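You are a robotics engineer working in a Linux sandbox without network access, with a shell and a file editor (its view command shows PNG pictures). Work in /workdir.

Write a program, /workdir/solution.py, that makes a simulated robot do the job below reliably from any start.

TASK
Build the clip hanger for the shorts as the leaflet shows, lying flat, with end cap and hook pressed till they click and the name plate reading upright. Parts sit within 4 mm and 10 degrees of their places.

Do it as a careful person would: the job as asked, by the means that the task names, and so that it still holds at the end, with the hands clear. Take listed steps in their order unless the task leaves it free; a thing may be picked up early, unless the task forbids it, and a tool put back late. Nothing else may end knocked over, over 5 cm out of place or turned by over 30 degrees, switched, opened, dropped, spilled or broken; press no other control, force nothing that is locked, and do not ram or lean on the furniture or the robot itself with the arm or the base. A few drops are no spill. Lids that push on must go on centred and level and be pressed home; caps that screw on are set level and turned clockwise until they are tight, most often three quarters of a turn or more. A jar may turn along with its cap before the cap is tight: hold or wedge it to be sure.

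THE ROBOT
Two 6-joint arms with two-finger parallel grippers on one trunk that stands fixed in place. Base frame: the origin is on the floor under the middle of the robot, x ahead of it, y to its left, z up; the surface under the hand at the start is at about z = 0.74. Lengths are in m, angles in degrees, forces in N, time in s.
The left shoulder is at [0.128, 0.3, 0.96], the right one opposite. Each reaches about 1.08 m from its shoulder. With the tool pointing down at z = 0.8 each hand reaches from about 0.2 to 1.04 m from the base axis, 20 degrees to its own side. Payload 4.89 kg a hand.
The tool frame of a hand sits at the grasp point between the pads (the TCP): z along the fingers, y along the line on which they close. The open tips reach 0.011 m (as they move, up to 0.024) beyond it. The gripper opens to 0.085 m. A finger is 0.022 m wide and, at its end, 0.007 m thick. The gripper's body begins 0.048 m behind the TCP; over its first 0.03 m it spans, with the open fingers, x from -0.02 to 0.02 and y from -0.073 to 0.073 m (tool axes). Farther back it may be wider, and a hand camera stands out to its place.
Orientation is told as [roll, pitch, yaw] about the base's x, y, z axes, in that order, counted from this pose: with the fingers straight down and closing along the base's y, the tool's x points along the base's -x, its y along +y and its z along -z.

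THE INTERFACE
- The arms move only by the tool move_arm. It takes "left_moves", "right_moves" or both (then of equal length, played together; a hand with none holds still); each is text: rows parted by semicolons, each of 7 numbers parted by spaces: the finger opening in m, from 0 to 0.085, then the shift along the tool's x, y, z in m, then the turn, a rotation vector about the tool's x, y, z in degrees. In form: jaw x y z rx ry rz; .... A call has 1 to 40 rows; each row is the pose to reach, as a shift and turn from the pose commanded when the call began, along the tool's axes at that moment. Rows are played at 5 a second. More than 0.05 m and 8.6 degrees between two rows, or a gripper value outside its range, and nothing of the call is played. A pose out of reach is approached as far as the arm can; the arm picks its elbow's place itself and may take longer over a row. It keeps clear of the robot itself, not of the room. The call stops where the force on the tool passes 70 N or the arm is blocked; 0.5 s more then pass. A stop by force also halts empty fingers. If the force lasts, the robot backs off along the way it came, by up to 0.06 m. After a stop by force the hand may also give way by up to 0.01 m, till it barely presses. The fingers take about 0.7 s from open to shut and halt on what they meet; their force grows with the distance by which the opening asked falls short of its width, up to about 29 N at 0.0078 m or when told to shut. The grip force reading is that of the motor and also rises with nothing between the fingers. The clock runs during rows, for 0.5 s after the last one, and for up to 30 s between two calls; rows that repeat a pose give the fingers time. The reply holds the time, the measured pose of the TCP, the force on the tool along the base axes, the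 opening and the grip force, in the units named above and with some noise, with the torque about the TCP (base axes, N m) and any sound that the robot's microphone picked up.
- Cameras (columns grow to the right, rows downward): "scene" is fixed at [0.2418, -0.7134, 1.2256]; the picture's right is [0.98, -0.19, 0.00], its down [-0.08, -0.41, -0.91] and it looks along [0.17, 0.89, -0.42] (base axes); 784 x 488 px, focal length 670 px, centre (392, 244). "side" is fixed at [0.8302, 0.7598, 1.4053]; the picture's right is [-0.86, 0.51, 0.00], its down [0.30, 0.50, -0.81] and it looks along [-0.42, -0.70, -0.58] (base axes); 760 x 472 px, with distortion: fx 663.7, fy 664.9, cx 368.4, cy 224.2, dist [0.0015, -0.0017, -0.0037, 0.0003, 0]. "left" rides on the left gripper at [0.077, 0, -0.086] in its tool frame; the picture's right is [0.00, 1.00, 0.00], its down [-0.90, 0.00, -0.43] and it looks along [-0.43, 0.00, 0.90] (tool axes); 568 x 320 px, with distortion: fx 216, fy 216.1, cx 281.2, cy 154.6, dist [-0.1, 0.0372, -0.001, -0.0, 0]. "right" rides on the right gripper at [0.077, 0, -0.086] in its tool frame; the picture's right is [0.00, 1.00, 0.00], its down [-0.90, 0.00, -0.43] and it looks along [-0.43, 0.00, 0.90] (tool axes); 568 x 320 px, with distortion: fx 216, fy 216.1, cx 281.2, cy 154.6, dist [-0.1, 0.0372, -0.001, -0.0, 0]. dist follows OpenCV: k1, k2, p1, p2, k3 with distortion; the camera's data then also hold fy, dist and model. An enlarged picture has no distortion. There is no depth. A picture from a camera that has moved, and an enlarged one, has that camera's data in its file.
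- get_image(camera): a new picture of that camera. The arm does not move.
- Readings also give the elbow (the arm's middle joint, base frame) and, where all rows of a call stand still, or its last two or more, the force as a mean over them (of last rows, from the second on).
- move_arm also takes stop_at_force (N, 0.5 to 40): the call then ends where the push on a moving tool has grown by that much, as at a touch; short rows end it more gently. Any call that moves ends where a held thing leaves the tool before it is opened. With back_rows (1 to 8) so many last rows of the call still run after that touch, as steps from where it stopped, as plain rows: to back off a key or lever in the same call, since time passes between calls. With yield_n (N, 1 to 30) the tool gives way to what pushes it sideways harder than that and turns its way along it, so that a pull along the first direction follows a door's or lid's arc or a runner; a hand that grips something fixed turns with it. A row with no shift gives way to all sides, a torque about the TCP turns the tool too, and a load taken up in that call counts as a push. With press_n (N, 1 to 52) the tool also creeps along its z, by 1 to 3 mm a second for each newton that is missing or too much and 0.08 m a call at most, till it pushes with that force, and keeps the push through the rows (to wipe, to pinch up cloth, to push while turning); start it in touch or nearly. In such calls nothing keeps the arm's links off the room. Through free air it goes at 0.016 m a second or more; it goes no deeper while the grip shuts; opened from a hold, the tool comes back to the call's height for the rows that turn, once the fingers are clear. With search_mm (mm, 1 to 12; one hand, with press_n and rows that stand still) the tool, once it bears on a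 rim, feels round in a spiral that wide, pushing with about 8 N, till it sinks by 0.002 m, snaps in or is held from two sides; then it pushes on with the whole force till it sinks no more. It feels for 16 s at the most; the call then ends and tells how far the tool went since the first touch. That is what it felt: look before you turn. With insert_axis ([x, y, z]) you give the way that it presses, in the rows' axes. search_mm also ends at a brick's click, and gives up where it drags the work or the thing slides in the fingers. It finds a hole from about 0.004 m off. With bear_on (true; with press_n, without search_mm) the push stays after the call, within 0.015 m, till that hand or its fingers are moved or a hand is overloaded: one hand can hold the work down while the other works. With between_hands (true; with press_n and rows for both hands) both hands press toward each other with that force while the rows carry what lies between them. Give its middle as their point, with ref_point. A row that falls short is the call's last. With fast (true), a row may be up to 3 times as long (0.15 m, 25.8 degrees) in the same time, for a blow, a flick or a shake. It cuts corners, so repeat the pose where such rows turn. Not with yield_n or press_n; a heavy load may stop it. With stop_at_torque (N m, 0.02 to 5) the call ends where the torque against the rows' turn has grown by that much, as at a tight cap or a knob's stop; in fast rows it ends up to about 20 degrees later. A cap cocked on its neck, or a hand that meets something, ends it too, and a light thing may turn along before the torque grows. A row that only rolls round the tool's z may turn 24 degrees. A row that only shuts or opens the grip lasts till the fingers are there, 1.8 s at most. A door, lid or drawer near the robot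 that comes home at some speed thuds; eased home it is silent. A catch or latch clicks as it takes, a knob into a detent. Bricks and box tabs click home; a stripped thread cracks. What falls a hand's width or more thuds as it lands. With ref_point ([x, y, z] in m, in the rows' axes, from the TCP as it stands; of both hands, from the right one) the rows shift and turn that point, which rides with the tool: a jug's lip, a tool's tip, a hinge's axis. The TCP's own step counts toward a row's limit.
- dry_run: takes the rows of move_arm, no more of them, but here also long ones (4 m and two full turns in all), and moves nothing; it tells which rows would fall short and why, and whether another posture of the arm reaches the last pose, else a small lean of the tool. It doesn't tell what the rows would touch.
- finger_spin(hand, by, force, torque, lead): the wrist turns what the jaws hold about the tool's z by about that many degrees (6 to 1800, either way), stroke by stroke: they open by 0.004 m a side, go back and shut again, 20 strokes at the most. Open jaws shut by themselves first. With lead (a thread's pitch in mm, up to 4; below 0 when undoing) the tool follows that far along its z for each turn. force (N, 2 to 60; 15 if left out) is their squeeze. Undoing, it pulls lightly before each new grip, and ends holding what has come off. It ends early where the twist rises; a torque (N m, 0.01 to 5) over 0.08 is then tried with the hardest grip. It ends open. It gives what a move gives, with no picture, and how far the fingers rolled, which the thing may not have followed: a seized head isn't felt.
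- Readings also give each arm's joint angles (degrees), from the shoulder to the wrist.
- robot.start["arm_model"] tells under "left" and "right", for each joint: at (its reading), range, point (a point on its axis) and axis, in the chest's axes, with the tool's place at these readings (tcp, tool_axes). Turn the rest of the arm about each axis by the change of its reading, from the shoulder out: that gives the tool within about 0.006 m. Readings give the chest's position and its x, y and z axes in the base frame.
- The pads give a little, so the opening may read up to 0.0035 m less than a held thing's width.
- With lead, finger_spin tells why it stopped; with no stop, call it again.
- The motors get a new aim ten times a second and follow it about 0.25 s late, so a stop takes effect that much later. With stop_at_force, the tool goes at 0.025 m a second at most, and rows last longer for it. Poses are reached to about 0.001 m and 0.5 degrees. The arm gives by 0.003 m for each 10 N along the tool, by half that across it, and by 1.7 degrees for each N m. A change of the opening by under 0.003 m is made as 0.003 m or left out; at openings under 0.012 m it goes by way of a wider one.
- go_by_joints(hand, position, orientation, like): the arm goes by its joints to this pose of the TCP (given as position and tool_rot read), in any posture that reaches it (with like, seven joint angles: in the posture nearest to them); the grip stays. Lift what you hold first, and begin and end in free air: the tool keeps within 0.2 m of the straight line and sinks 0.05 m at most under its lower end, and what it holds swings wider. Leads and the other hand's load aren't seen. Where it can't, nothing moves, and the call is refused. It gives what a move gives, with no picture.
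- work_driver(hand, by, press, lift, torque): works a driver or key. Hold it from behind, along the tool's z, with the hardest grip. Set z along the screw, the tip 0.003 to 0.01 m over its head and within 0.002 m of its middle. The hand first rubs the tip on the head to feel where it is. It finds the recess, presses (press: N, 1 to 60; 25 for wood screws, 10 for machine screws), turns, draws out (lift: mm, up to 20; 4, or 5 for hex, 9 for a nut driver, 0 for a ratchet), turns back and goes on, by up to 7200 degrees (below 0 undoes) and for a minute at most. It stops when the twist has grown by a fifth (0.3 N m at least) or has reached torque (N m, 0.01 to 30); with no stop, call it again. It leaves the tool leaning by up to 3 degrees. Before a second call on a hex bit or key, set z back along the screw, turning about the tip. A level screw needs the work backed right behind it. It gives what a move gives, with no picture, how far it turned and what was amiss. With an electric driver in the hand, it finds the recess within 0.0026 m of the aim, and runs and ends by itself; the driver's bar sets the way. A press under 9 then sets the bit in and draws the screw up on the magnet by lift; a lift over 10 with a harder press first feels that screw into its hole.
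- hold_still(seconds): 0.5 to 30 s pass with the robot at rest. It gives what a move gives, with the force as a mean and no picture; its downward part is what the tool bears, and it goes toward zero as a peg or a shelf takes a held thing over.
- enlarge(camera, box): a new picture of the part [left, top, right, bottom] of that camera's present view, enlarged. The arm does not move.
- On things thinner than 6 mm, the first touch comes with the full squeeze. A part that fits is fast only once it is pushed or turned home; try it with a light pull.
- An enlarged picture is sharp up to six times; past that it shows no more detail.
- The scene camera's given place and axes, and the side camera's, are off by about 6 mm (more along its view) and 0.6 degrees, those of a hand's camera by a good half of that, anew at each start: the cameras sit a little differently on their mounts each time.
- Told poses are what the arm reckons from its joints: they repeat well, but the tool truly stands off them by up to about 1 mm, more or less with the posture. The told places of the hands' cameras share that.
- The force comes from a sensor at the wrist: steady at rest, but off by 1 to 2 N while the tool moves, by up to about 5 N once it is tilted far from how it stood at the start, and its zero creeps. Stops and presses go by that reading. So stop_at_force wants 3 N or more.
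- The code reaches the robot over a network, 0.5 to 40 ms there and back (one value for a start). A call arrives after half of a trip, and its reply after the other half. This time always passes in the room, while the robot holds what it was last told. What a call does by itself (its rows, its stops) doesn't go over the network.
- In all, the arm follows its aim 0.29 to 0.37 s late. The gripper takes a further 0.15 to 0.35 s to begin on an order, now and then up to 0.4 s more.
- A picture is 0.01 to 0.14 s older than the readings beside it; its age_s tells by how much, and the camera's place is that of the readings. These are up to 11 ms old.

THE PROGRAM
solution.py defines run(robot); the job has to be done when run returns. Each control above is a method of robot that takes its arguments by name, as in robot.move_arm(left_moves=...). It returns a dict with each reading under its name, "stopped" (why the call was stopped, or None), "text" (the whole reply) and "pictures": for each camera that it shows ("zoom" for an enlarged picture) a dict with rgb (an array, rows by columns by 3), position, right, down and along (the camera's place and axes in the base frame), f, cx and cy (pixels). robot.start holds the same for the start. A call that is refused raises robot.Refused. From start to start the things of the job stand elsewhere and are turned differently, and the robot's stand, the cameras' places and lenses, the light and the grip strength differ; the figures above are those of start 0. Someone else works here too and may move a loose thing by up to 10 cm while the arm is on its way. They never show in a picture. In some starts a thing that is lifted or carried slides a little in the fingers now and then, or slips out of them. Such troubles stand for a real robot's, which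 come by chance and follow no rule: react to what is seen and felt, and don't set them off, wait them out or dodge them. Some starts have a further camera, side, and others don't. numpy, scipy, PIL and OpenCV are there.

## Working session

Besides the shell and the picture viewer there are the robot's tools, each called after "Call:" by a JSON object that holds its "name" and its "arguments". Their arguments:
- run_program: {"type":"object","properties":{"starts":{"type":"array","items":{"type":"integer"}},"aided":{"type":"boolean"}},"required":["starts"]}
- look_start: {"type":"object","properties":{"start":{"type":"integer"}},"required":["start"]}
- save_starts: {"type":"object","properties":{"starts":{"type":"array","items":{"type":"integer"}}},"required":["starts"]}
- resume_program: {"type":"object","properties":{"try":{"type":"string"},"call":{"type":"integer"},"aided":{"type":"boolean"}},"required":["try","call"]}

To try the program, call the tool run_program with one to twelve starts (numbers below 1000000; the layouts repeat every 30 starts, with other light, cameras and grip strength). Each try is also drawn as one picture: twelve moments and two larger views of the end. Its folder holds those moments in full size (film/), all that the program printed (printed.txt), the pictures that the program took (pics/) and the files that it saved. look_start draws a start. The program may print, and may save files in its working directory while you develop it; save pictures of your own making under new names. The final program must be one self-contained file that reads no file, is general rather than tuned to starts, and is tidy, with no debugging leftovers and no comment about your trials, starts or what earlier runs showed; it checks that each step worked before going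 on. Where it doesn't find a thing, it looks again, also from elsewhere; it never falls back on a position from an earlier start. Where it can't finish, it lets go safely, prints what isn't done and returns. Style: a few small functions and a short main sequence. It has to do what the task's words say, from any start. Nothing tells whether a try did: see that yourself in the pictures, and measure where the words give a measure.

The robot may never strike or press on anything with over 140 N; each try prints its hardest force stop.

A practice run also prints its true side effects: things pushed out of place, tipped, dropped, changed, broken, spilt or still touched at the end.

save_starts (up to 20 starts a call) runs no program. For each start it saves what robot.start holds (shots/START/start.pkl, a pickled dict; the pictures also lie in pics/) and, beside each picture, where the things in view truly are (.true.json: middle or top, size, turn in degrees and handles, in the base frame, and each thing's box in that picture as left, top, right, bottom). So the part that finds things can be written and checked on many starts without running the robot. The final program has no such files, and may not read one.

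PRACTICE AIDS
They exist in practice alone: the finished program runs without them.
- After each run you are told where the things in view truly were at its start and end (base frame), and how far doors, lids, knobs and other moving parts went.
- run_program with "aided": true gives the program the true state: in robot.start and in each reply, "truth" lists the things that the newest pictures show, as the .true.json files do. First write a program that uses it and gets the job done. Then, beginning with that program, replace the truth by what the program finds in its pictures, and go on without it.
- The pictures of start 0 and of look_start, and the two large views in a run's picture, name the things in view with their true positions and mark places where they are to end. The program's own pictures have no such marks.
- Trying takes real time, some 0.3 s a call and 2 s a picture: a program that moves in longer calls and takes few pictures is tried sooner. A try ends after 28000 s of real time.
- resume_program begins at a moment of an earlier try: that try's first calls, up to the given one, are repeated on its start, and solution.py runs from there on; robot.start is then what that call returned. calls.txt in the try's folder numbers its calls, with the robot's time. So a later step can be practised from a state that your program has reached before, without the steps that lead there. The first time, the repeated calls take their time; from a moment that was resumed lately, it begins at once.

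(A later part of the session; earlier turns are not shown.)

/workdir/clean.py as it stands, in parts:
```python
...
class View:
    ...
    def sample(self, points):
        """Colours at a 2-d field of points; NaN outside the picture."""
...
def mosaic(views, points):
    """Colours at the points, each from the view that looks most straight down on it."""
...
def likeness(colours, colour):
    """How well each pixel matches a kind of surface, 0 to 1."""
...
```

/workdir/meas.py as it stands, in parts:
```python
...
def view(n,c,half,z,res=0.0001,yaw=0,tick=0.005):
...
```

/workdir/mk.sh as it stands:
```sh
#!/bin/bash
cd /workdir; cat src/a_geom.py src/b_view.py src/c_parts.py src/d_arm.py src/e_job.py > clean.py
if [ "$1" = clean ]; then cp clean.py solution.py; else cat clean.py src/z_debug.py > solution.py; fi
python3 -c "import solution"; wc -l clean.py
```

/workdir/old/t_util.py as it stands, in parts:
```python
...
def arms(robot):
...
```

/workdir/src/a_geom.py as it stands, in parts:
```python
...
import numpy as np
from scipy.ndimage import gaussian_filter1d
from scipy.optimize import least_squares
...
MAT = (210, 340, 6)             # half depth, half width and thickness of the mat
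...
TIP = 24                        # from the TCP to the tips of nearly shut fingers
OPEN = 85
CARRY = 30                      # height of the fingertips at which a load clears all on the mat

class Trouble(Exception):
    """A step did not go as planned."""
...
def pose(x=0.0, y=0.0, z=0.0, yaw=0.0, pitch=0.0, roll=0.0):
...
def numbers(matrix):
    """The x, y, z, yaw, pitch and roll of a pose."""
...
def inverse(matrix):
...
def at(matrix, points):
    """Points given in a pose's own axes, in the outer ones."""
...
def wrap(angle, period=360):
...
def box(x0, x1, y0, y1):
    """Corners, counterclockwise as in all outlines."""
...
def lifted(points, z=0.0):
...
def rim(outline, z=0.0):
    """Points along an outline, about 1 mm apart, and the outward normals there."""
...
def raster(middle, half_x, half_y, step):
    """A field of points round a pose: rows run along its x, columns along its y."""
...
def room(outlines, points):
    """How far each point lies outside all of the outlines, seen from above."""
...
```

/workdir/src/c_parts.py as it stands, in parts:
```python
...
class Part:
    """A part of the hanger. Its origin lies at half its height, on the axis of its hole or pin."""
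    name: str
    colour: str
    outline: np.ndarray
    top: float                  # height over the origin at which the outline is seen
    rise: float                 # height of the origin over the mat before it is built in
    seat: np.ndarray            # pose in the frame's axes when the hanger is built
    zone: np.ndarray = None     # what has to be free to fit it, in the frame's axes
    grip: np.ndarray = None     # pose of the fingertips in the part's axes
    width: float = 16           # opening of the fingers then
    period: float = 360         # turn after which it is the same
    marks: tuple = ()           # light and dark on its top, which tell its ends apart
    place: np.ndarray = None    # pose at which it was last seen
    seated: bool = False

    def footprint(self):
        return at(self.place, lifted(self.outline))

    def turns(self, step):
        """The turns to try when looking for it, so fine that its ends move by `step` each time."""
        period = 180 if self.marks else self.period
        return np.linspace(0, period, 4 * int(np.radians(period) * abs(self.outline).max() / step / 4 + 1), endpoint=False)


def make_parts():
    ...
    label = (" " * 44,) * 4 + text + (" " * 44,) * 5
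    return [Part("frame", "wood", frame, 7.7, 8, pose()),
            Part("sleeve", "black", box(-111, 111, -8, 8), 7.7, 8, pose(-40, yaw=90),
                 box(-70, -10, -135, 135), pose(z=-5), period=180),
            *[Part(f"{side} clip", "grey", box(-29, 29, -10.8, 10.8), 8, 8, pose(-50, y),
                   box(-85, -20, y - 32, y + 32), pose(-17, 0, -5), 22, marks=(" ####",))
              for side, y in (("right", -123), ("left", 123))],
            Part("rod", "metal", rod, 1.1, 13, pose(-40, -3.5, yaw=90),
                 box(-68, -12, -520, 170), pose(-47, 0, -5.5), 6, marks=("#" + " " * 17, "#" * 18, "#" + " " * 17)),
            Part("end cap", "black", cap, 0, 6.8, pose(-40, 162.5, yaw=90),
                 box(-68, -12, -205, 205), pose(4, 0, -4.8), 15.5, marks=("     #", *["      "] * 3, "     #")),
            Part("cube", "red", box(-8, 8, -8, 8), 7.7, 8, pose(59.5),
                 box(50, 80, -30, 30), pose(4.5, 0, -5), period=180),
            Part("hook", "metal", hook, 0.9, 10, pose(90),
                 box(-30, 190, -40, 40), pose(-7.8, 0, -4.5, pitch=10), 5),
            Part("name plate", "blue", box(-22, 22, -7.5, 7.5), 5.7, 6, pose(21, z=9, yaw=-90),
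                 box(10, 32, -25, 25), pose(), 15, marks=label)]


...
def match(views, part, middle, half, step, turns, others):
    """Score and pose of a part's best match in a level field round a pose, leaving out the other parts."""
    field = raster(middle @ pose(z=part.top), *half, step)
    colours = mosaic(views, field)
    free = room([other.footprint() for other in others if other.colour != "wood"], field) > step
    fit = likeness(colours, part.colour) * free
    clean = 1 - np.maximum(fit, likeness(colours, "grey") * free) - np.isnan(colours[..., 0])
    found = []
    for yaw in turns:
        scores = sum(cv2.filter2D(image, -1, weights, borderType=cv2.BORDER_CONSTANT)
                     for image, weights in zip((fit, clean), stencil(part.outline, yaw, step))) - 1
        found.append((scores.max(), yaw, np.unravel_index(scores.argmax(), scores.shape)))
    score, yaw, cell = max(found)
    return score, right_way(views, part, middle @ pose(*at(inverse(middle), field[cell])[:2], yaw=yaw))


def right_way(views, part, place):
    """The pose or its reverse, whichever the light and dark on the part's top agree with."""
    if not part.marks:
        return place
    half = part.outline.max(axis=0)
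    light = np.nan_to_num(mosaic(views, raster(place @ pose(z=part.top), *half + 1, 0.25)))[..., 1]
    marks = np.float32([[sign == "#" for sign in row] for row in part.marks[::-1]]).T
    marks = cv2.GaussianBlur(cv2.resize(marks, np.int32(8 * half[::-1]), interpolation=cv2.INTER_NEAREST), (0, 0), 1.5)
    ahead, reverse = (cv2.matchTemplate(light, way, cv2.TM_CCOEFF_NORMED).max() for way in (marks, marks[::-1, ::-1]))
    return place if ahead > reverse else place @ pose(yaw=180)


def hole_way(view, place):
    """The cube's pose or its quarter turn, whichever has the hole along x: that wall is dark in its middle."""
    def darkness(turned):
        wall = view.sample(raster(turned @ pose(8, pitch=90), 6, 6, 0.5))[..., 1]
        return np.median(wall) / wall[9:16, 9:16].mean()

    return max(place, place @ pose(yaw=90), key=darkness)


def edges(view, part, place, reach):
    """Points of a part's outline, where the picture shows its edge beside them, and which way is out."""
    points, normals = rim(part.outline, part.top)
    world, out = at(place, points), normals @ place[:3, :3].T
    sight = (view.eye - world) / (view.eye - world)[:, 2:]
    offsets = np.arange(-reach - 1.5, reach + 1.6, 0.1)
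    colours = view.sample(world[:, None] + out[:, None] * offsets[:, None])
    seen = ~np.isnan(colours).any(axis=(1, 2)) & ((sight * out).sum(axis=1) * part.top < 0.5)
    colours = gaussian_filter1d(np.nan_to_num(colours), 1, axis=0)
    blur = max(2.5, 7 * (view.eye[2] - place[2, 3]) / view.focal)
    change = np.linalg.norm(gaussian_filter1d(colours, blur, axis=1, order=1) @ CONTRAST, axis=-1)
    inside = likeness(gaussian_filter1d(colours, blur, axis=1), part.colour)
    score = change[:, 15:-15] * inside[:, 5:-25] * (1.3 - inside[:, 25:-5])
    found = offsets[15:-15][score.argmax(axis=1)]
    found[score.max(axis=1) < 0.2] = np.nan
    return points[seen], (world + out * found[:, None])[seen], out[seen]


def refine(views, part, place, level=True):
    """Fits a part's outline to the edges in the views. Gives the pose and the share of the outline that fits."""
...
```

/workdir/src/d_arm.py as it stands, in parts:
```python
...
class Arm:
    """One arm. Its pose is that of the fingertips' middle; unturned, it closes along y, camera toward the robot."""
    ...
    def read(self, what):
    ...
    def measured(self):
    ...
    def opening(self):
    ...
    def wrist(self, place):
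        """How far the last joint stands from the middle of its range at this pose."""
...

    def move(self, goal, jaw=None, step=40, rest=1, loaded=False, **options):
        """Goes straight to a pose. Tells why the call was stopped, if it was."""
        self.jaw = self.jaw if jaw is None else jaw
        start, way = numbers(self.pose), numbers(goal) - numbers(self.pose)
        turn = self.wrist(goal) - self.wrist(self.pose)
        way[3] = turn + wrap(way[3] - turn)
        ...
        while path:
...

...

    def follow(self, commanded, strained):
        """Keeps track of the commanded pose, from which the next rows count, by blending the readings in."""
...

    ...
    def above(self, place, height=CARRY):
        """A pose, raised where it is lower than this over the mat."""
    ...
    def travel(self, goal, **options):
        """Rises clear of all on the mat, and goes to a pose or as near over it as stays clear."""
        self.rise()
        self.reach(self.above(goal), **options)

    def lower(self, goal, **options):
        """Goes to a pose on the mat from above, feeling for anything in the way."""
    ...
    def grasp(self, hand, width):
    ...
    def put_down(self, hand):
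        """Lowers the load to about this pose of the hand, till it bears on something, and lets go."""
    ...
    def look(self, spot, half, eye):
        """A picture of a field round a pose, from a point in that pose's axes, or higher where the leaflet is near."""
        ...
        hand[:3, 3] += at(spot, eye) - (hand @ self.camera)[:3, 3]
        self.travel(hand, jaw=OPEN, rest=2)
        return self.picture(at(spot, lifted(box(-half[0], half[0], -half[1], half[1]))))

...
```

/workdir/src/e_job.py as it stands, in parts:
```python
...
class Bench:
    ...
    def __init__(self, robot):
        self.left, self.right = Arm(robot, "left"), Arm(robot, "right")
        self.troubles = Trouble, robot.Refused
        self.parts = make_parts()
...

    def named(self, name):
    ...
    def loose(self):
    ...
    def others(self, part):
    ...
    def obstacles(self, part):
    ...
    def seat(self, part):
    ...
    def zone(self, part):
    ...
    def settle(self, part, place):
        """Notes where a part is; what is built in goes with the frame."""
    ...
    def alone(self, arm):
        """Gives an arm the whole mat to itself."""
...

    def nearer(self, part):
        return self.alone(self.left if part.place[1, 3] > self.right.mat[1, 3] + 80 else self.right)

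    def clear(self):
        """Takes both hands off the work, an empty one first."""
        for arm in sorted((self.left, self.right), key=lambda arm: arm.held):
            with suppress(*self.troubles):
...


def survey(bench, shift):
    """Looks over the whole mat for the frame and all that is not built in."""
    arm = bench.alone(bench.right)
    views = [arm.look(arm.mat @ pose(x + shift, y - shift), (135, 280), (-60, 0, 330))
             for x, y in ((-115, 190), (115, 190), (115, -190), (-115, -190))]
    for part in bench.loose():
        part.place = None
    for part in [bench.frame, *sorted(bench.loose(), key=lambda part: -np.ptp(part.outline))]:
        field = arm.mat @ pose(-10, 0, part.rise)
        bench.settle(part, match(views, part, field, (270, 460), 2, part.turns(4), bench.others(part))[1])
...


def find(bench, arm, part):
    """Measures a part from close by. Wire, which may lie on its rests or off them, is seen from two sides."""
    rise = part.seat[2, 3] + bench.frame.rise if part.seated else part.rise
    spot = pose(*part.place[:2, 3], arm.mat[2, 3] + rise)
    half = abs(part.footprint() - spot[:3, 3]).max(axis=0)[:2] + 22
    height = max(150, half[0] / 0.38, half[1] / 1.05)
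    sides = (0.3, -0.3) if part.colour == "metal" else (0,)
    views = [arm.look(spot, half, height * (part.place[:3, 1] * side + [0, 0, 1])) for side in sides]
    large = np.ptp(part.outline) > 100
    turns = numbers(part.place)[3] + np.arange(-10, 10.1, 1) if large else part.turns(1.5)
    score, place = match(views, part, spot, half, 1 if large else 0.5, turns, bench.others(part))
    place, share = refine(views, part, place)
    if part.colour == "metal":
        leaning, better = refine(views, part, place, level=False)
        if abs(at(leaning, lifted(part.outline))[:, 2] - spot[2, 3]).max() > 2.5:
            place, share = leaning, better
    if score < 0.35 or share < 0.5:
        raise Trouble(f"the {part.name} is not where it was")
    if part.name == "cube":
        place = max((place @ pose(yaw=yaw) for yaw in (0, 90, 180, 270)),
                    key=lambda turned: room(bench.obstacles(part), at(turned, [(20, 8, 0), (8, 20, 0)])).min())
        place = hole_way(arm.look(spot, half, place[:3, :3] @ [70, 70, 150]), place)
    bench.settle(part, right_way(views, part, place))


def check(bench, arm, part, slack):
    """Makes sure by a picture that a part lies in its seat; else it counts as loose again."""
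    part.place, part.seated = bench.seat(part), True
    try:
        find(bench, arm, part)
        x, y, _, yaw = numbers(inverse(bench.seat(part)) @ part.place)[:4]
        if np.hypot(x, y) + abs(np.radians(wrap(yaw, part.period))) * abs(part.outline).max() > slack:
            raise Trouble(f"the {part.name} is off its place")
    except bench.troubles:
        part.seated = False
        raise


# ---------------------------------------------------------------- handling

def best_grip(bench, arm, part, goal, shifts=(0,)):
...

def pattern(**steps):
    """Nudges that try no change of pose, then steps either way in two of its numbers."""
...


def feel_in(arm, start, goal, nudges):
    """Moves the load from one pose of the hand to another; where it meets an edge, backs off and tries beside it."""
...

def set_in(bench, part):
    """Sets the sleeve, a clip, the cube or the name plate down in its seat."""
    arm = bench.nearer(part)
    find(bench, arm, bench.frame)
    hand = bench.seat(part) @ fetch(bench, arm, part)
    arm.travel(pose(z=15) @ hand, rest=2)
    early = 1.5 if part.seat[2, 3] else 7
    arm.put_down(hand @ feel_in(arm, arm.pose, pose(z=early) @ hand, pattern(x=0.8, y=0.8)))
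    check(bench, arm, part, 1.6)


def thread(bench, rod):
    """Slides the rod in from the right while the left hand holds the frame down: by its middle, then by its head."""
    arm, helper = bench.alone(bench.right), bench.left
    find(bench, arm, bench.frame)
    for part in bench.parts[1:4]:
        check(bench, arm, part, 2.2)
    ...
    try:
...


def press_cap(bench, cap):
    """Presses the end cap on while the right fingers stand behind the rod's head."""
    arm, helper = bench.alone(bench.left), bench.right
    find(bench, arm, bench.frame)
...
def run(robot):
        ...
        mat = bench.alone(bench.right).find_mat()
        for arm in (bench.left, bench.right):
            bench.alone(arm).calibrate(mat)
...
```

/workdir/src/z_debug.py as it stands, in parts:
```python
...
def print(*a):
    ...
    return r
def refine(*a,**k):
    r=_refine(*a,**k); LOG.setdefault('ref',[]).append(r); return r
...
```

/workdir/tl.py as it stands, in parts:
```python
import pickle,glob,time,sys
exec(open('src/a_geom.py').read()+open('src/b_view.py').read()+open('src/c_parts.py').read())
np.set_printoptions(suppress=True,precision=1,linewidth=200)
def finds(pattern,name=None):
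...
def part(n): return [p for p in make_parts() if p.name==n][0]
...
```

```bash
cd /workdir && cat > t18.py <<'EOF'
from tl import *
from scipy.ndimage import gaussian_filter as gf
np.set_printoptions(precision=2)
data=[]
for run,r,views in finds('02[1]*','cube'):
    if len(views)<2: continue
    P=r[5]; v=views[1]
    for k in range(4):
        if at(inverse(P),v.eye)[0]>0 and at(inverse(P),v.eye)[1]>0: break
        P=P@pose(yaw=90)
    true=2 if r[7]['tilt']<45 else 0 if abs(wrap(numbers(P)[3]-r[7]['yaw']-90,180))<20 else 1
    data.append((run,r[2],v,P,true))
for name,f in {'hgrad':lambda w:abs(gf(w,2,order=(0,1))).mean(),'hgrad3':lambda w:abs(gf(w,3,order=(0,1))).mean(),'hcurv':lambda w:abs(gf(w,3,order=(0,2))).mean(),
      'hcurv2':lambda w:abs(gf(w,2,order=(0,2))).mean(),'rowstd':lambda w:np.median(gf(w,2).std(axis=1)),'diff2':lambda w:abs(np.diff(gf(w,3),2)).mean()}.items():
  for half in ((3,4.5),(3,5.5)):
    rows=[]
    for run,n,v,P,true in data:
      for d in ((0,0),(.5,0),(-.5,0),(0,.5),(0,-.5)):
        Q=pose(*d)@P
        e=[100*f(np.log(v.sample(raster(F@pose(z=8),*half,0.25)).sum(axis=-1))) for F in (Q@pose(pitch=90),Q@pose(yaw=90,pitch=90),Q)]
        rows.append((e[true],max(x for i,x in enumerate(e) if i!=true)))
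    rows=np.array(rows); print(name,half,rows.min(axis=0),rows.max(axis=0),np.sort(rows[:,0]/rows[:,1])[:3])
EOF
python3 t18.py
cat > t19.py <<'EOF'
from tl import *
np.set_printoptions(precision=2)
import itertools
res={}
for run,r,views in itertools.chain(finds('019*'),finds('021*')):
    if r[0] not in('rod','end cap') or r[7] is None: continue
    p=part(r[0]); t=r[7]
    if r[0]=='rod': P=pose(*np.array(t['centre'])*1000,t['yaw']-90); P[0,3]=r[5][0,3]
    else: P=r[5]
    half=p.outline.max(axis=0)
    col=mosaic(views,raster(P@pose(z=p.top),*half+1,0.25))
    marks=np.float32([[s=='#' for s in row] for row in p.marks[::-1]]).T
    marks=cv2.GaussianBlur(cv2.resize(marks,np.int32(8*half[::-1]),interpolation=cv2.INTER_NEAREST),(0,0),1.5)
    L=np.log(np.nan_to_num(col)+8)
    out=[]
    for im in (np.nan_to_num(col)[...,1], (L[...,0]-L[...,1])*(1 if r[0]=='rod' else -1), likeness(col,p.colour)*(1 if r[0]=='rod' else -1)):
        a,b=(cv2.matchTemplate(np.float32(im),w,cv2.TM_CCOEFF_NORMED).max() for w in (marks,marks[::-1,::-1])); out+=[a-b]
    print(run,r[0],r[2],np.array(out),numbers(P)[3].round(),t['yaw'])
EOF
python3 t19.py
```

```text
hgrad (3, 4.5) [0.71 0.09] [8.5  1.04] [1.59 1.84 2.01]
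hgrad (3, 5.5) [0.62 0.1 ] [7.04 1.  ] [1.47 1.64 1.74]
hgrad3 (3, 4.5) [0.56 0.05] [7.89 1.  ] [1.15 1.4  1.78]
hgrad3 (3, 5.5) [0.49 0.05] [6.71 0.96] [1.14 1.31 1.53]
hcurv (3, 4.5) [0.14 0.03] [1.59 0.11] [2.23 3.19 3.42]
hcurv (3, 5.5) [0.12 0.03] [1.32 0.11] [2.14 3.11 3.32]
hcurv2 (3, 4.5) [0.23 0.06] [2.16 0.26] [2.32 2.55 2.76]
hcurv2 (3, 5.5) [0.21 0.06] [1.78 0.27] [2.32 2.45 2.56]
rowstd (3, 4.5) [2.89 0.33] [64.73 13.4 ] [0.42 0.69 0.69]
rowstd (3, 5.5) [3.15 0.35] [70.54 15.15] [0.38 0.53 0.54]
diff2 (3, 4.5) [0.14 0.02] [1.57 0.1 ] [2.77 3.57 4.08]
diff2 (3, 5.5) [0.12 0.02] [1.36 0.1 ] [2.66 3.49 3.94]
019_start0 rod 48 [0.02 0.08 0.12] 90.0 -180.0
019_start0 end cap 51 [0.27 0.25 0.22] 90.0 90.0
019_start1 rod 37 [0.04 0.1  0.11] 90.0 -180.0
019_start1 end cap 40 [0.17 0.25 0.22] 90.0 90.0
019_start3 rod 32 [0.02 0.1  0.13] 90.0 -180.0
019_start3 end cap 35 [0.27 0.23 0.21] 90.0 90.0
019_start4 rod 52 [0.04 0.06 0.1 ] 90.0 -180.0
019_start4 end cap 55 [0.23 0.25 0.18] 90.0 90.0
019_start5 rod 53 [0.04 0.1  0.11] 90.0 -180.0
019_start5 end cap 56 [0.27 0.31 0.27] 90.0 90.0
019_start6 rod 46 [0.04 0.11 0.12] 90.0 -180.0
019_start6 end cap 49 [0.09 0.23 0.2 ] 90.0 90.0
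021_start1 rod 32 [0.03 0.11 0.11] 90.0 -180.0
021_start1 end cap 35 [0.15 0.23 0.22] 90.0 90.0
021_start10 rod 38 [0.05 0.12 0.12] 90.0 -180.0
021_start10 end cap 41 [0.17 0.25 0.21] 90.0 90.0
021_start11 rod 33 [0.06 0.13 0.13] 90.0 -180.0
021_start11 end cap 36 [0.12 0.28 0.23] 90.0 90.0
021_start12 rod 32 [0.09 0.12 0.13] 90.0 -180.0
021_start12 end cap 35 [0.09 0.25 0.2 ] 90.0 90.0
021_start13 rod 45 [0.01 0.06 0.12] 90.0 -180.0
021_start13 rod 88 [-0.01  0.06  0.11] 90.0 -180.0
021_start14 rod 39 [0.04 0.11 0.12] 90.0 -180.0
021_start14 end cap 42 [0.29 0.32 0.27] 90.0 90.0
021_start16 rod 32 [0.05 0.1  0.12] 90.0 -180.0
021_start16 end cap 35 [0.33 0.36 0.32] 90.0 90.0
021_start2 rod 33 [0.03 0.08 0.12] 90.0 -180.0
021_start2 rod 52 [0.02 0.08 0.12] 90.0 -180.0
021_start2 end cap 55 [0.38 0.27 0.26] 90.0 90.0
021_start8 rod 38 [0.02 0.08 0.12] 90.0 -180.0
021_start8 end cap 41 [-0.14 -0.04  0.  ] 68.0 73.0
021_start8 end cap 47 [0.29 0.29 0.24] 73.0 73.0
021_start9 rod 38 [0.02 0.08 0.1 ] 90.0 -180.0
021_start9 end cap 41 [0.23 0.27 0.26] 90.0 90.0
```

```bash
cd /workdir && python3 - <<'EOF'
def sub(f,a,b):
    s=open(f).read(); assert s.count(a)==1,(f,a,s.count(a)); open(f,'w').write(s.replace(a,b))
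def between(f,a,b,new):
    s=open(f).read(); i=s.index(a); j=s.index(b,i); open(f,'w').write(s[:i]+new+s[j:])
A,B,C,D,E=['src/'+x for x in ('a_geom.py','b_view.py','c_parts.py','d_arm.py','e_job.py')]
sub(A,'import gaussian_filter1d','import gaussian_filter, gaussian_filter1d')
sub(A,'OPEN = 85\n','PAD = 11                        # half the width of a finger\nOPEN = 85\n')
sub(C,'''    marks: tuple = ()           # light and dark on its top, which tell its ends apart
''','''    marks: tuple = ()           # what tells its ends apart: where it is light (#), or where it is at all (o)
''')
sub(C,'''    seated: bool = False
''','''    tipped: bool = False        # whether it then lay on a wrong side
    seated: bool = False
''')
sub(C,'marks=("#" + " " * 17, "#" * 18, "#" + " " * 17)','marks=("o" + " " * 17, "o" * 18, "o" + " " * 17)')
sub(C,'marks=("     #", *["      "] * 3, "     #")','marks=("ooooo ", *["oooooo"] * 3, "ooooo ")')
sub(C,'''    return score, right_way(views, part, middle @ pose(*at(inverse(middle), field[cell])[:2], yaw=yaw))''',
'''    return score, right_way(views, part, middle @ pose(*at(inverse(middle), field[cell])[:2], yaw=yaw))[0]''')
between(C,'def right_way','def edges','''def right_way(views, part, place):
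    """The pose or its reverse, whichever the part's marks agree with, and how well they do."""
    if not part.marks:
        return place, 1
    half = part.outline.max(axis=0)
    colours = mosaic(views, raster(place @ pose(z=part.top), *half + 1, 0.25))
    image = likeness(colours, part.colour) if "o" in part.marks[0] else np.nan_to_num(colours)[..., 1]
    marks = np.float32([[sign != " " for sign in row] for row in part.marks[::-1]]).T
    marks = cv2.GaussianBlur(cv2.resize(marks, np.int32(8 * half[::-1]), interpolation=cv2.INTER_NEAREST), (0, 0), 1.5)
    ahead, reverse = (cv2.matchTemplate(image, way, cv2.TM_CCOEFF_NORMED).max() for way in (marks, marks[::-1, ::-1]))
    return (place, ahead) if ahead > reverse else (place @ pose(yaw=180), reverse)


def hole_axis(view, place):
    """Which axis of the cube its hole runs along: the face at that end is the most uneven."""
    faces = place @ pose(8, pitch=90), place @ pose(0, 8, yaw=90, pitch=90), place @ pose(z=8)
    light = [np.log(view.sample(raster(face, 3, 4.5, 0.25)).sum(axis=-1) + 1) for face in faces]
    return np.argmax([abs(np.diff(gaussian_filter(face, 3), 2)).mean() for face in light])


''')
between(D,'    def move(','    def follow(','''    def path(self, goal, step):
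        """Poses along the straight way to a pose, turning the way round that the wrist can."""
        start, way = numbers(self.pose), numbers(goal) - numbers(self.pose)
        turn = self.wrist(goal) - self.wrist(self.pose)
        way[3] = turn + wrap(way[3] - turn)
        count = int(np.ceil(max(np.linalg.norm(way[:3]) / step, np.linalg.norm(way[3:]) / 7, 1)))
        return [pose(*start + way * k / count) for k in range(1, count + 1)]

    def rows(self, path):
        tool, rows = pose(z=TIP, pitch=180), []
        for place in path:
            change = inverse(self.pose @ tool) @ place @ tool
            values = [self.jaw / 1000, *change[:3, 3] / 1000, *Rotation.from_matrix(change[:3, :3]).as_rotvec(degrees=True)]
            rows.append(" ".join(f"{value:.5f}" for value in values))
        return {f"{self.name}_moves": ";".join(rows)}

    def can(self, goal):
        return "fall short" not in self.robot.dry_run(**self.rows(self.path(goal, 40)[::-4][::-1]))["text"]

    def move(self, goal, jaw=None, step=40, rest=1, loaded=False, **options):
        """Goes straight to a pose. Tells why the call was stopped, if it was."""
        self.jaw = self.jaw if jaw is None else jaw
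        path = self.path(goal, min(step, 20) if self.held else step) + [goal] * rest
        while path:
            now, path = path[:40], path[40:]
            self.reply = self.robot.move_arm(**self.rows(now), **options)
            self.follow(now[-1], loaded or path)
            if self.opening() < self.held - 2.5:
                self.held = 0
                raise Trouble(f"the {self.name} hand lost its load")
            if self.reply["stopped"]:
                return self.reply["stopped"]
        return None

''')
sub(D,'''        self.travel(hand, jaw=OPEN, rest=2)
        return self.picture''','''        self.rise()
        if self.move(self.above(hand), jaw=OPEN, rest=2):
            raise Trouble(f"the {self.name} hand was stopped on its way to look")
        return self.picture''')
sub(E,'''        self.left, self.right = Arm(robot, "left"), Arm(robot, "right")
''','''        self.arms = self.left, self.right = Arm(robot, "left"), Arm(robot, "right")
''')
sub(E,'''    def nearer(self, part):
        return self.alone(self.left if part.place[1, 3] > self.right.mat[1, 3] + 80 else self.right)
''','''    def nearest(self, part):
        """Both arms, that on the part's side first."""
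        return self.arms if part.place[1, 3] > self.right.mat[1, 3] + 80 else self.arms[::-1]
''')
sub(E,'sorted((self.left, self.right), key','sorted(self.arms, key')
sub(E,'for arm in (bench.left, bench.right):','for arm in bench.arms:')
between(E,'''    arm = bench.alone(bench.right)
    views = [''','    for part in bench.loose():\n        part.place = None','''    views = [bench.alone(arm).look(arm.mat @ pose(x + shift, arm.side * 190 - shift), (135, 280), (-60, 0, 330))
             for arm in bench.arms for x in (-115, 115)]
''')
sub(E,'field = arm.mat @ pose(-10','field = bench.right.mat @ pose(-10')
between(E,'def find(','def pattern','''def find(bench, arm, part):
    """Measures a part from close by. Wire, which may lie on its rests or off them, is seen from two sides."""
    on_top = room(bench.obstacles(part), part.place[:3, 3]) == 0
    rise = part.seat[2, 3] + bench.frame.rise if part.seated else part.rise + 2 * bench.frame.rise * on_top
    spot = pose(*part.place[:2, 3], arm.mat[2, 3] + rise)
    half = abs(part.footprint() - spot[:3, 3]).max(axis=0)[:2] + 22
    height = max(150, half[0] / 0.38, half[1] / 1.05)
    sides = (0.3, -0.3) if part.colour == "metal" else (0,)
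    views = [bench.alone(arm).look(spot, half, height * (part.place[:3, 1] * side + [0, 0, 1])) for side in sides]
    large = np.ptp(part.outline) > 100
    turns = numbers(part.place)[3] + np.arange(-10, 10.1, 1) if large else part.turns(1.5)
    score, place = match(views, part, spot, half, 1 if large else 0.5, turns, bench.others(part))
    place, share = refine(views, part, place)
    if part.colour == "metal":
        leaning, better = refine(views, part, place, level=False)
        if abs(at(leaning, lifted(part.outline))[:, 2] - spot[2, 3]).max() > 2.5:
            place, share = leaning, better
    place, agreement = right_way(views, part, place)
    part.tipped = part.name == "name plate" and agreement < 0.35
    if score < 0.35 or (share < 0.5 and not part.tipped):
        raise Trouble(f"the {part.name} is not where it was")
    if part.name == "cube":
        place = max((place @ pose(yaw=yaw) for yaw in (0, 90, 180, 270)),
                    key=lambda turned: room(bench.obstacles(part), at(turned, [(20, 8, 0), (8, 20, 0)])).min())
        axis = hole_axis(arm.look(spot, half, place[:3, :3] @ [70, 70, 150]), place)
        place, part.tipped = place @ pose(yaw=90 * axis), axis == 2
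    bench.settle(part, place)


def check(bench, arm, part, slack):
    """Makes sure by a picture that a part lies in its seat, above all in line with the rod; else it counts as loose."""
    part.place, part.seated = bench.seat(part), True
    try:
        find(bench, arm, part)
        x, y, _, yaw = (numbers(inverse(bench.frame.place) @ part.place) - numbers(part.seat))[:4]
        swing = abs(np.radians(wrap(yaw, part.period))) * abs(part.outline).max()
        if np.hypot(x, y / 2) + swing > slack or part.tipped:
            raise Trouble(f"the {part.name} is off its place")
    except bench.troubles:
        part.seated = False
        raise


# ---------------------------------------------------------------- handling

def best_grip(bench, arm, part, grips, goal):
    """Of these grips and their reverses, the one in reach that leaves fingers and wrist most room, and how much."""
    grips = [pose(*grip[:3, 3], flip) @ pose(0, 0, 0, *numbers(grip)[3:]) for grip in grips for flip in (0, 180)]
    fingers = [[(x, side * (part.span(grip) / 2 + y), 0) for x in range(-PAD, PAD + 1, 2) for y in (4, 10, 16) for side in (-1, 1)]
               for grip in grips]
    gaps = room(bench.obstacles(part), np.array([at(part.place @ grip, points) for grip, points in zip(grips, fingers)]))
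    merits = [min(3, *gap, *((170 - abs(arm.wrist(place @ grip))) / 10 for place in (part.place, goal))) for grip, gap in zip(grips, gaps)]
    for merit, grip in sorted(zip(merits, grips), key=lambda pair: -pair[0]):
        if merit >= 0 and arm.can(part.place @ grip):
            return grip, merit
    return None, 0


def take(arm, part, grip):
    """Grips a part where it was last seen. Gives the hand's pose in the part's axes."""
    hand = part.place @ grip
    arm.origin = arm.above(hand, 1.5 + PAD * abs(hand[2, 0]))
    arm.grasp(arm.origin, part.span(grip))
    x, _, z = at(inverse(arm.origin), arm.measured()[:3, 3])
    return inverse(part.place) @ arm.origin @ pose(x, 0, z)


def fetch(bench, arm, part):
    """Takes a part as it has to be held for its seat, first laying it elsewhere where that can't be done."""
    for _ in range(4):
        find(bench, arm, part)
        grip, merit = best_grip(bench, arm, part, [part.grip], bench.seat(part))
        if merit > 0 and not part.tipped:
            return take(arm, part, grip)
        lay_aside(bench, part)
    raise Trouble(f"the {part.name} does not lie as it has to be taken")


def free_spot(bench, part):
    """The nearest pose on the mat at which a part and the fingers round it are in reach and in the way of nothing."""
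    spots = raster(bench.right.mat, MAT[0] - 50, MAT[1] - 40, 10).reshape(-1, 3)
    half = abs(part.outline).max(axis=0) + [0, 20]
    cramped = [box(0, 200, -60, 300) * [1, arm.side] + arm.shoulder[:2] for arm in bench.arms]
    taken = bench.obstacles(part) + [bench.zone(other) for other in bench.loose()] + cramped
    gaps = room(taken, spots[:, None] + raster(pose(yaw=90), *half, 5).reshape(-1, 3)).min(axis=1)
    return spots[np.argmax(50 * np.minimum(gaps, 15) - np.linalg.norm(spots - part.place[:3, 3], axis=1))][:2]


def lay_aside(bench, part):
    """Lays a part on a free spot with an arm that can take it, and rolls it over on the way if it has tipped."""
    size = abs(part.outline).max()
    grips = [pose(x, 0, 3 - part.rise) for x in sorted(np.linspace(-0.6, 0.6, 7) * size, key=lambda x: abs(x - part.grip[0, 3]))]
    grips += [pose(0, y, 3 - part.rise, 90) for y in (0, -5, 5) if size < 25]
    for arm in bench.nearest(part):
        find(bench, arm, part)
        spot = pose(*free_spot(bench, part), arm.mat[2, 3] + part.rise, 90)
        grip, _ = best_grip(bench, arm, part, [pose(yaw=90, pitch=35)] if part.tipped else grips, spot)
        if grip is not None:
            hand = spot @ take(arm, part, grip) @ pose(pitch=-70 * part.tipped)
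            arm.lower(pose(z=8) @ hand)
            arm.put_down(hand)
            return bench.settle(part, spot)
    raise Trouble(f"neither hand can take the {part.name}")


def make_room(bench, part):
    """Lays aside the loose parts that are in the way of fitting this one."""
    for other in bench.loose():
        if other is not part and room([bench.zone(part)], at(other.place, rim(other.outline)[0])).min() == 0:
            lay_aside(bench, other)


''')
between(E,'def set_in','def thread','''def set_in(bench, part):
    """Sets the sleeve, a clip, the cube or the name plate down in its seat; from right beside it, slides it there."""
    arm = bench.nearest(part)[0]
    find(bench, arm, bench.frame)
    hand = bench.seat(part) @ fetch(bench, arm, part)
    if np.linalg.norm(numbers(inverse(arm.pose) @ hand)) < 8:
        arm.move(pose(z=1) @ hand, step=2, stop_at_force=5)
    else:
        arm.travel(pose(z=15) @ hand, rest=2)
        early = 1.5 if part.seat[2, 3] else 7
        hand = hand @ feel_in(arm, arm.pose, pose(z=early) @ hand, pattern(x=0.8, y=0.8))
    arm.put_down(hand)
    check(bench, arm, part, 1.6)


''')
sub(C,'''    def turns(self''','''    def span(self, grip):
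        """The opening of the fingers that grip it at this pose in its axes: across it, or end to end."""
        return self.width if abs(grip[1, 1]) > 0.5 else np.ptp(self.outline[:, 0])

    def turns(self''')
for a in ('arm, helper = bench.alone(bench.right), bench.left',): sub(E,a,'arm, helper = bench.right, bench.left')
s=open(E).read().replace('arm, helper = bench.alone(bench.left), bench.right','arm, helper = bench.left, bench.right'); open(E,'w').write(s)
EOF
sed -i 's/^def refine(\*a,\*\*k):/_rw=right_way\ndef right_way(*a):\n    r=_rw(*a); LOG["agree"]=r[1]; return r\ndef refine(*a,**k):/; s/sc {LOG.get(.score.,0):.2f}"/sc {LOG.get("score",0):.2f} ag {LOG.get("agree",0):.2f}{" TIPPED" if part.tipped else ""}"/' src/z_debug.py; ./mk.sh
cat > t20.py <<'EOF'
from tl import *
import itertools
print([round(float(right_way(views,part(r[0]),r[5])[1]),2) for run,r,views in itertools.chain(finds('019*','name plate'),finds('021*','name plate'))])
EOF
python3 t20.py
```

```text
851 clean.pyTraceback (most recent call last):
  File "/workdir/t20.py", line 3, in <module>
    print([round(float(right_way(views,part(r[0]),r[5])[1]),2) for run,r,views in itertools.chain(finds('019*','name plate'),finds('021*','name plate'))])
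                       ~~~~~~~~~^^^^^^^^^^^^^^^^^^^^^^^
  File "<string>", line 302, in right_way
  File "<string>", line 143, in mosaic
IndexError: index 0 is out of bounds for axis 0 with size 0
```

```bash
cd /workdir && python3 - <<'EOF'
def sub(f,a,b):
    s=open(f).read(); assert s.count(a)==1,(f,a,s.count(a)); open(f,'w').write(s.replace(a,b))
E='src/e_job.py'
sub(E,'grips = [pose(*grip[:3, 3], flip) @ pose(0, 0, 0, *numbers(grip)[3:]) for grip in grips for flip in (0, 180)]','grips = [grip @ pose(yaw=flip) for grip in grips for flip in (0, 180)]')
sub(E,'''        spot = pose(*free_spot(bench, part), arm.mat[2, 3] + part.rise, 90)
        grip, _ = best_grip(bench, arm, part, [pose(yaw=90, pitch=35)] if part.tipped else grips, spot)
        if grip is not None:
            hand = spot @ take(arm, part, grip) @ pose(pitch=-70 * part.tipped)
''','''        way = 1 if part.place[1, 0] > 0 else -1
        spot = pose(*free_spot(bench, part), arm.mat[2, 3] + part.rise, 90 * way)
        grip, _ = best_grip(bench, arm, part, [pose(yaw=90, pitch=35 * way)] if part.tipped else grips, spot)
        if grip is not None:
            hand = spot @ take(arm, part, grip) @ pose(pitch=-2 * numbers(grip)[4])
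''')
EOF
./mk.sh; sed -i 's/finds(.021\*.,.name plate.))\]/finds("021*","name plate")) if views]/' t20.py; python3 t20.py
cat > src/t_tip.py <<'EOF'

def build(bench):
    survey(bench,0)
    for name,n in (("cube",1),("name plate",1),("name plate",1),("name plate",1),("end cap",1)):
        part=bench.named(name)
        arm=bench.nearest(part)[0]
        find(bench,arm,part)
        spot=pose(*free_spot(bench,part),arm.mat[2,3]+part.rise,90)
        if name=="name plate": part.place=pose(*part.place[:3,3],numbers(part.place)[3]%180)
        grip,_=best_grip(bench,arm,part,[pose(yaw=90,pitch=35) if name=="name plate" else pose(pitch=35)],spot)
        hand=spot@take(arm,part,grip)@pose(pitch=-2*numbers(grip)[4])
        arm.lower(pose(z=8)@hand); arm.put_down(hand); bench.settle(part,spot)
        with suppress(Trouble): find(bench,arm,part)
    survey(bench,0)
    for name in ("cube","name plate"):
        part=bench.named(name)
        arm=bench.nearest(part)[0]
        fetch(bench,arm,part); arm.put_down(arm.origin)
    part=bench.named("right clip")
    fetch(bench,bench.right,part); bench.right.put_down(bench.right.origin)
EOF
cat clean.py src/z_debug.py src/t_tip.py > solution.py
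```

```text
852 clean.py
[0.87, 0.84, 0.04, 0.03, -0.05, 0.05, 0.03, 0.08, 0.02, 0.78, 0.79, 0.12, 0.1, -0.06, 0.12, 0.12, -0.06, 0.11, 0.13, -0.06, 0.11, 0.11, 0.84, 0.82, 0.09, 0.05, -0.05, 0.08, -0.01, -0.04, 0.08, 0.03, 0.81, 0.79, 0.11, -0.07, 0.08, 0.11, -0.06, 0.03, 0.11, -0.06, 0.84, 0.81, -0.03, 0.07, 0.03, -0.07, 0.07, 0.06, -0.07, 0.07, 0.05, 0.76, 0.78, 0.79, 0.79, 0.78, 0.86, 0.84, 0.79, 0.82, 0.81, 0.86, 0.84, 0.8, 0.81, 0.8, 0.85, 0.82, 0.82, 0.8]
```

Call:
{"name": "run_program", "arguments": {"starts": [7,15,16], "aided": true}}

```text
start 7: the program ran to its end; ended at 121 s after 66 calls; force stops 0; side effects: none; picture: runs/023_start7/film.png
truly, at the start (base frame, m): waistband clip middle [0.54, 0.152, 0.754], turned 136.0 degrees; waistband clip middle [0.269, -0.271, 0.754], turned -5.0 degrees; non-slip sleeve middle [0.317, 0.06, 0.754], turned -177.0 degrees; hanger rod middle [0.262, 0.01, 0.759], turned -180.0 degrees; size cube middle [0.41, -0.21, 0.754], turned -90.0 degrees; name plate middle [0.352, -0.168, 0.752], turned 95.0 degrees; rod end cap middle [0.322, 0.28, 0.753], turned 90.0 degrees; swivel hook middle [0.534, 0.27, 0.756], turned -90.0 degrees; wooden hanger frame middle [0.44, 0.03, 0.754], turned -90.0 degrees; clip hanger leaflet middle [0.767, 0.038, 0.873], turned -90.0 degrees; green project board middle [0.432, 0.03, 0.75], turned -90.0 degrees
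truly, at the end (base frame, m): waistband clip middle [0.54, 0.152, 0.754], turned 136.0 degrees; waistband clip middle [0.269, -0.271, 0.754], turned -5.0 degrees; non-slip sleeve middle [0.317, 0.06, 0.754], turned -176.0 degrees; hanger rod middle [0.262, 0.01, 0.759], turned -180.0 degrees; size cube middle [0.482, -0.213, 0.754], turned 0.0 degrees; name plate middle [0.335, -0.246, 0.752], turned 90.0 degrees; rod end cap middle [0.322, 0.28, 0.753], turned 90.0 degrees; swivel hook middle [0.534, 0.27, 0.756], turned -90.0 degrees; green project board middle [0.432, 0.03, 0.75], turned -90.0 degrees; wooden hanger frame middle [0.44, 0.03, 0.754], turned -90.0 degrees
Stopped: the right hand missed its grip
Not fitted: sleeve, right clip, left clip, rod, end cap, cube, hook, name plate
real 163 moves 42 pics 22

start 15: the program ran to its end; ended at 197 s after 109 calls; force stops 0; side effects: none; picture: runs/023_start15/film.png
truly, at the start (base frame, m): waistband clip middle [0.777, 0.271, 0.754], turned 175.0 degrees; waistband clip middle [0.666, -0.352, 0.754], turned -76.0 degrees; non-slip sleeve middle [0.567, -0.04, 0.754], turned 180.0 degrees; hanger rod middle [0.512, -0.09, 0.759], turned -180.0 degrees; size cube middle [0.66, -0.31, 0.754], turned -90.0 degrees; name plate middle [0.593, -0.352, 0.752], turned 132.0 degrees; rod end cap middle [0.572, 0.18, 0.753], turned 90.0 degrees; swivel hook middle [0.784, 0.17, 0.756], turned -90.0 degrees; wooden hanger frame middle [0.69, -0.07, 0.754], turned -90.0 degrees; green project board middle [0.682, -0.07, 0.75], turned -90.0 degrees; clip hanger leaflet middle [1.022, -0.073, 0.873], turned -90.0 degrees
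truly, at the end (base frame, m): waistband clip middle [0.777, 0.271, 0.754], turned 175.0 degrees; waistband clip middle [0.666, -0.352, 0.754], turned -76.0 degrees; non-slip sleeve middle [0.567, -0.04, 0.754], turned 180.0 degrees; hanger rod middle [0.512, -0.09, 0.759], turned -180.0 degrees; size cube middle [0.726, -0.315, 0.754], turned 180.0 degrees; name plate middle [0.577, -0.35, 0.753], turned 90.0 degrees; rod end cap middle [0.571, 0.176, 0.753], turned 89.0 degrees; swivel hook middle [0.784, 0.17, 0.756], turned -90.0 degrees
Stopped: the left hand missed its grip
Not fitted: sleeve, right clip, left clip, rod, end cap, cube, hook, name plate
real 255 moves 76 pics 28

start 16: the program ran to its end; ended at 183 s after 109 calls; force stops 0; side effects: none; picture: runs/023_start16/film.png
truly, at the start (base frame, m): waistband clip middle [0.584, 0.242, 0.754], turned 39.0 degrees; waistband clip middle [0.355, -0.344, 0.754], turned 60.0 degrees; non-slip sleeve middle [0.317, -0.04, 0.754], turned 177.0 degrees; hanger rod middle [0.262, -0.09, 0.759], turned -180.0 degrees; size cube middle [0.41, -0.31, 0.754], turned -90.0 degrees; name plate middle [0.551, -0.25, 0.752], turned 53.0 degrees; rod end cap middle [0.322, 0.18, 0.753], turned 90.0 degrees; swivel hook middle [0.534, 0.17, 0.756], turned -90.0 degrees; wooden hanger frame middle [0.44, -0.07, 0.754], turned -90.0 degrees; green project board middle [0.432, -0.07, 0.75], turned -90.0 degrees; clip hanger leaflet middle [0.759, -0.049, 0.873], turned -92.0 degrees
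truly, at the end (base frame, m): waistband clip middle [0.584, 0.242, 0.754], turned 39.0 degrees; waistband clip middle [0.355, -0.344, 0.754], turned 60.0 degrees; non-slip sleeve middle [0.317, -0.04, 0.754], turned 177.0 degrees; hanger rod middle [0.262, -0.09, 0.759], turned -180.0 degrees; size cube middle [0.478, -0.311, 0.754], turned 1.0 degrees; name plate middle [0.551, -0.247, 0.753], turned 90.0 degrees; rod end cap middle [0.321, 0.177, 0.753], turned 100.0 degrees; swivel hook middle [0.534, 0.17, 0.756], turned -90.0 degrees; blue denim shorts middle [0.467, 0.82, 0.745], its own corners (two of the hem, then the upper outer ends) [[0.705, 1.136, 0.753], [0.704, 0.504, 0.748], [0.226, 0.622, 0.747], [0.226, 1.015, 0.757]], the middle of its top edge [0.225, 0.82, 0.744], 100% lying open
Stopped: the left hand missed its grip
Not fitted: sleeve, right clip, left clip, rod, end cap, cube, hook, name plate
real 247 moves 76 pics 28
```

```bash
cd /workdir && for s in 7 16; do grep -v "survey [a-z]" runs/023_start$s/debug.txt | cut -c1-200; done
```

```text
left mount [-0.85, 0.69, 0.06, -0.36, 0.35, -0.13] mat [432.0, 22.0, 745.01, 0.1, 0.0, 0.0]
right mount [-1.7, -0.96, 3.02, 0.26, 0.6, 0.16] mat [432.0, 22.0, 745.63, -0.03, 0.0, 0.0]
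survey  t=46/30
  find cube (right) pic 17 sc 0.94 ag 1.00 [ 409.6 -210.3  753.6   89.9   -0.    -0. ] 1.00 | true [ 410. -210.  754.] yaw -90.0 tilt 90 z [746. 762.] | seat err 
      t88 right [ 409.6 -210.3  753.6   -0.1   35.     0. ] err [ 0.07  0.24 -0.27  0.06  0.1  -0.14] F [-0.2 -2.5  0.2] w 25.6  
      t90 right [ 409.6 -210.3  753.6   -0.1   35.     0. ] err [ 0.07  0.14 -0.27  0.06  0.1  -0.14] F [-0.3 -2.4  0.3] w 15.9  
      t97 right [ 481.9 -208.1  761.4   90.   -35.     0. ] err [ 0.19 -0.23 -0.04 -0.16 -0.   -0.31] F [-2.5  0.2  0.4] w 15.9  
      t99 right [ 481.9 -208.1  752.9   90.   -35.     0. ] err [ 1.37  0.07  2.68 -0.16 -0.   -0.31] F [-2.1  0.4  1.8] w 15.9  stopped in row 4 (right hand): the force on the tool changed by as muc
  find cube (right) pic 19 sc 0.84 ag 1.00 TIPPED [ 481.9 -212.8  753.6   89.8   -0.    -0. ] 1.00 | true [ 482. -213.  754.] yaw 0.0 tilt 0 z [746. 762.] | seat err 
  find name plate (right) pic 21 sc 0.79 ag 0.82 [ 351.7 -168.   751.6   94.9   -0.     0. ] 1.00 | true [ 352. -168.  752.] yaw 95.0 tilt 0 z [746. 758.] | seat err 
      t114 right [ 351.7 -168.   753.4    4.9  -35.     0. ] err [-0.19 -0.05 -0.23  0.02 -0.    0.01] F [-0.7  0.8  1.2] w 54.5  
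      t117 right [ 351.7 -168.   753.4    4.9  -35.     0. ] err [-0.27 -0.04 -0.18  0.02 -0.    0.01] F [-0.6  0.7  1.2] w 0.0  
Stopped: the right hand missed its grip
Not fitted: sleeve, right clip, left clip, rod, end cap, cube, hook, name plate
real 163 moves 42 pics 22
left mount [-0.55, 0.4, 6.78, -0.08, 0.14, 0.05] mat [428.0, -68.0, 746.52, -0.07, 0.0, 0.0]
right mount [0.9, -1.61, -0.3, -0.1, -0.08, -0.25] mat [428.0, -68.0, 746.17, 0.01, 0.0, 0.0]
survey  t=45/30
  find cube (right) pic 17 sc 0.94 ag 1.00 [ 409.8 -309.8  754.2   90.    -0.     0. ] 1.00 | true [ 410. -310.  754.] yaw -90.0 tilt 90 z [746. 762.] | seat err 
      t87 right [ 409.8 -309.8  754.2    0.    35.     0. ] err [-0.17 -0.06 -0.12  0.22  0.1  -0.15] F [-1.1  1.3  0.8] w 25.7  
      t88 right [ 409.8 -309.8  754.2    0.    35.     0. ] err [-0.17  0.06 -0.12 -0.19  0.1   0.13] F [-0.9  1.3  0.8] w 16.1  
      t95 right [ 478.  -308.2  762.2   90.   -35.     0. ] err [ 0.04 -0.27 -0.06  0.25 -0.   -0.03] F [0.3 1.6 0.7] w 16.1  
      t96 right [ 478.  -308.2  753.7   90.   -35.     0. ] err [ 1.22 -0.37  1.8   0.25 -0.   -0.03] F [0.2 1.9 1.1] w 16.1  stopped in row 4 (right hand): the force on the tool changed by as muc
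  find cube (right) pic 19 sc 0.84 ag 1.00 TIPPED [ 478.1 -311.5  754.2   90.8    0.    -0. ] 1.00 | true [ 478. -311.  754.] yaw 1.0 tilt 0 z [746. 762.] | seat err 
  find name plate (right) pic 21 sc 0.78 ag 0.86 [ 550.8 -250.2  752.2   52.8    0.     0. ] 1.00 | true [ 551. -250.  752.] yaw 53.0 tilt 0 z [746. 758.] | seat err 
      t112 right [ 550.8 -250.2  754.   -37.2  -35.     0. ] err [-0.34  0.36  0.22  0.01  0.3   0.11] F [ 0.  -2.4  0.2] w 54.0  
      t114 right [ 550.8 -250.2  754.   -37.2  -35.     0. ] err [ 0.27  0.85 -0.27  0.18 -0.3  -0.08] F [ 0.6 -2.6 -0.7] w 43.7  
      t119 right [ 548.4 -248.   761.9   -0.    35.     0. ] err [-0.07  0.24 -0.38  0.    0.   -0.1 ] F [-0.9  1.5  0.6] w 43.7  
      t121 right [ 548.4 -248.   753.4   -0.    35.     0. ] err [-1.47  0.08  2.66  0.    0.   -0.  ] F [0.1 1.1 1.6] w 43.7  stopped in row 4 (right hand): the force on the tool changed by as muc
  find name plate (right) pic 22 sc 0.80 ag 0.04 TIPPED [ 549.1 -248.1  752.2   89.8    0.    -0. ] 0.58 | true [ 550. -248.  753.] yaw 90.0 tilt 90 z [746. 761.] | seat err 
  find name plate (right) pic 23 sc 0.79 ag 0.03 TIPPED [ 549.  -248.   752.2   89.8    0.    -0. ] 0.58 | true [ 550. -248.  753.] yaw 90.0 tilt 90 z [746. 761.] | seat err 
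      t132 right [ 549.  -248.   754.    -0.2  -35.     0. ] err [ 0.05 -0.3  -0.05  0.26  0.3  -0.02] F [ 1.4 -1.4 -0.1] w 54.5  
      t134 right [ 549.  -248.   754.    -0.2  -35.     0. ] err [ 0.25  0.18  0.11  0.18  0.1  -0.08] F [ 0.6 -2.   0.1] w 43.7  
      t139 right [ 548.2 -248.   762.2   -0.    35.     0. ] err [ 0.25 -0.36 -0.53  0.08 -0.4   0.14] F [-0.8  1.3  0.4] w 43.7  
      t140 right [ 548.2 -248.   753.7   -0.    35.     0. ] err [-1.79 -0.2   1.79 -0.16  0.3  -0.19] F [-0.3  1.2  1.4] w 43.7  stopped in row 4 (right hand): the force on the tool changed by as muc
  find name plate (right) pic 24 sc 0.95 ag 0.10 TIPPED [ 550.6 -247.8  752.2   89.5   -0.     0. ] 1.00 | true [ 550. -248.  752.] yaw 90.0 tilt 180 z [746. 758.] | seat err 
  find name plate (right) pic 25 sc 0.95 ag 0.11 TIPPED [ 550.6 -247.9  752.2   89.6   -0.     0. ] 1.00 | true [ 550. -248.  752.] yaw 90.0 tilt 180 z [746. 758.] | seat err 
      t151 right [ 550.6 -247.9  754.    -0.4  -35.     0. ] err [-0.   -0.42 -0.26 -0.05 -0.1  -0.03] F [ 0.1 -1.9 -0.1] w 54.5  
      t152 right [ 550.6 -247.9  754.    -0.4  -35.     0. ] err [-0.   -0.52 -0.26 -0.05 -0.1  -0.03] F [ 0.2 -1.7  0. ] w 43.7  
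      t158 right [ 548.2 -248.   761.8   -0.    35.     0. ] err [0.61 0.3  0.27 0.08 0.   0.04] F [-1.1  1.9  0.4] w 43.7  
      t159 right [ 548.2 -248.   753.3   -0.    35.     0. ] err [-0.97  0.35  2.71  0.08  0.   -0.06] F [-1.   1.9  1.1] w 43.7  stopped in row 4 (right hand): the force on the tool changed by as muc
  find name plate (right) pic 26 sc 0.79 ag 0.05 TIPPED [ 549.3 -247.4  752.2   90.     0.    -0. ] 0.58 | true [ 551. -247.  753.] yaw 90.0 tilt 90 z [746. 761.] | seat err 
  find end cap (left) pic 27 sc 0.95 ag 0.65 [322.1 179.4 753.3  89.9  -0.    0. ] 0.76 | true [322. 180. 753.] yaw 90.0 tilt 90 z [746. 759.] | seat err 
      t175 left [322.1 179.4 754.3  89.9  35.    0. ] err [-5.33  0.95  7.3  -0.05  0.1   0.13] F [ 1.9 -0.5  0.3] w 25.7  
      t177 left [322.1 179.4 754.3  89.9  35.    0. ] err [-5.34  0.95  7.66 -0.05  0.1   0.13] F [ 1.6 -0.2  1.1] w 0.0  
Stopped: the left hand missed its grip
Not fitted: sleeve, right clip, left clip, rod, end cap, cube, hook, name plate
real 247 moves 76 pics 28
```

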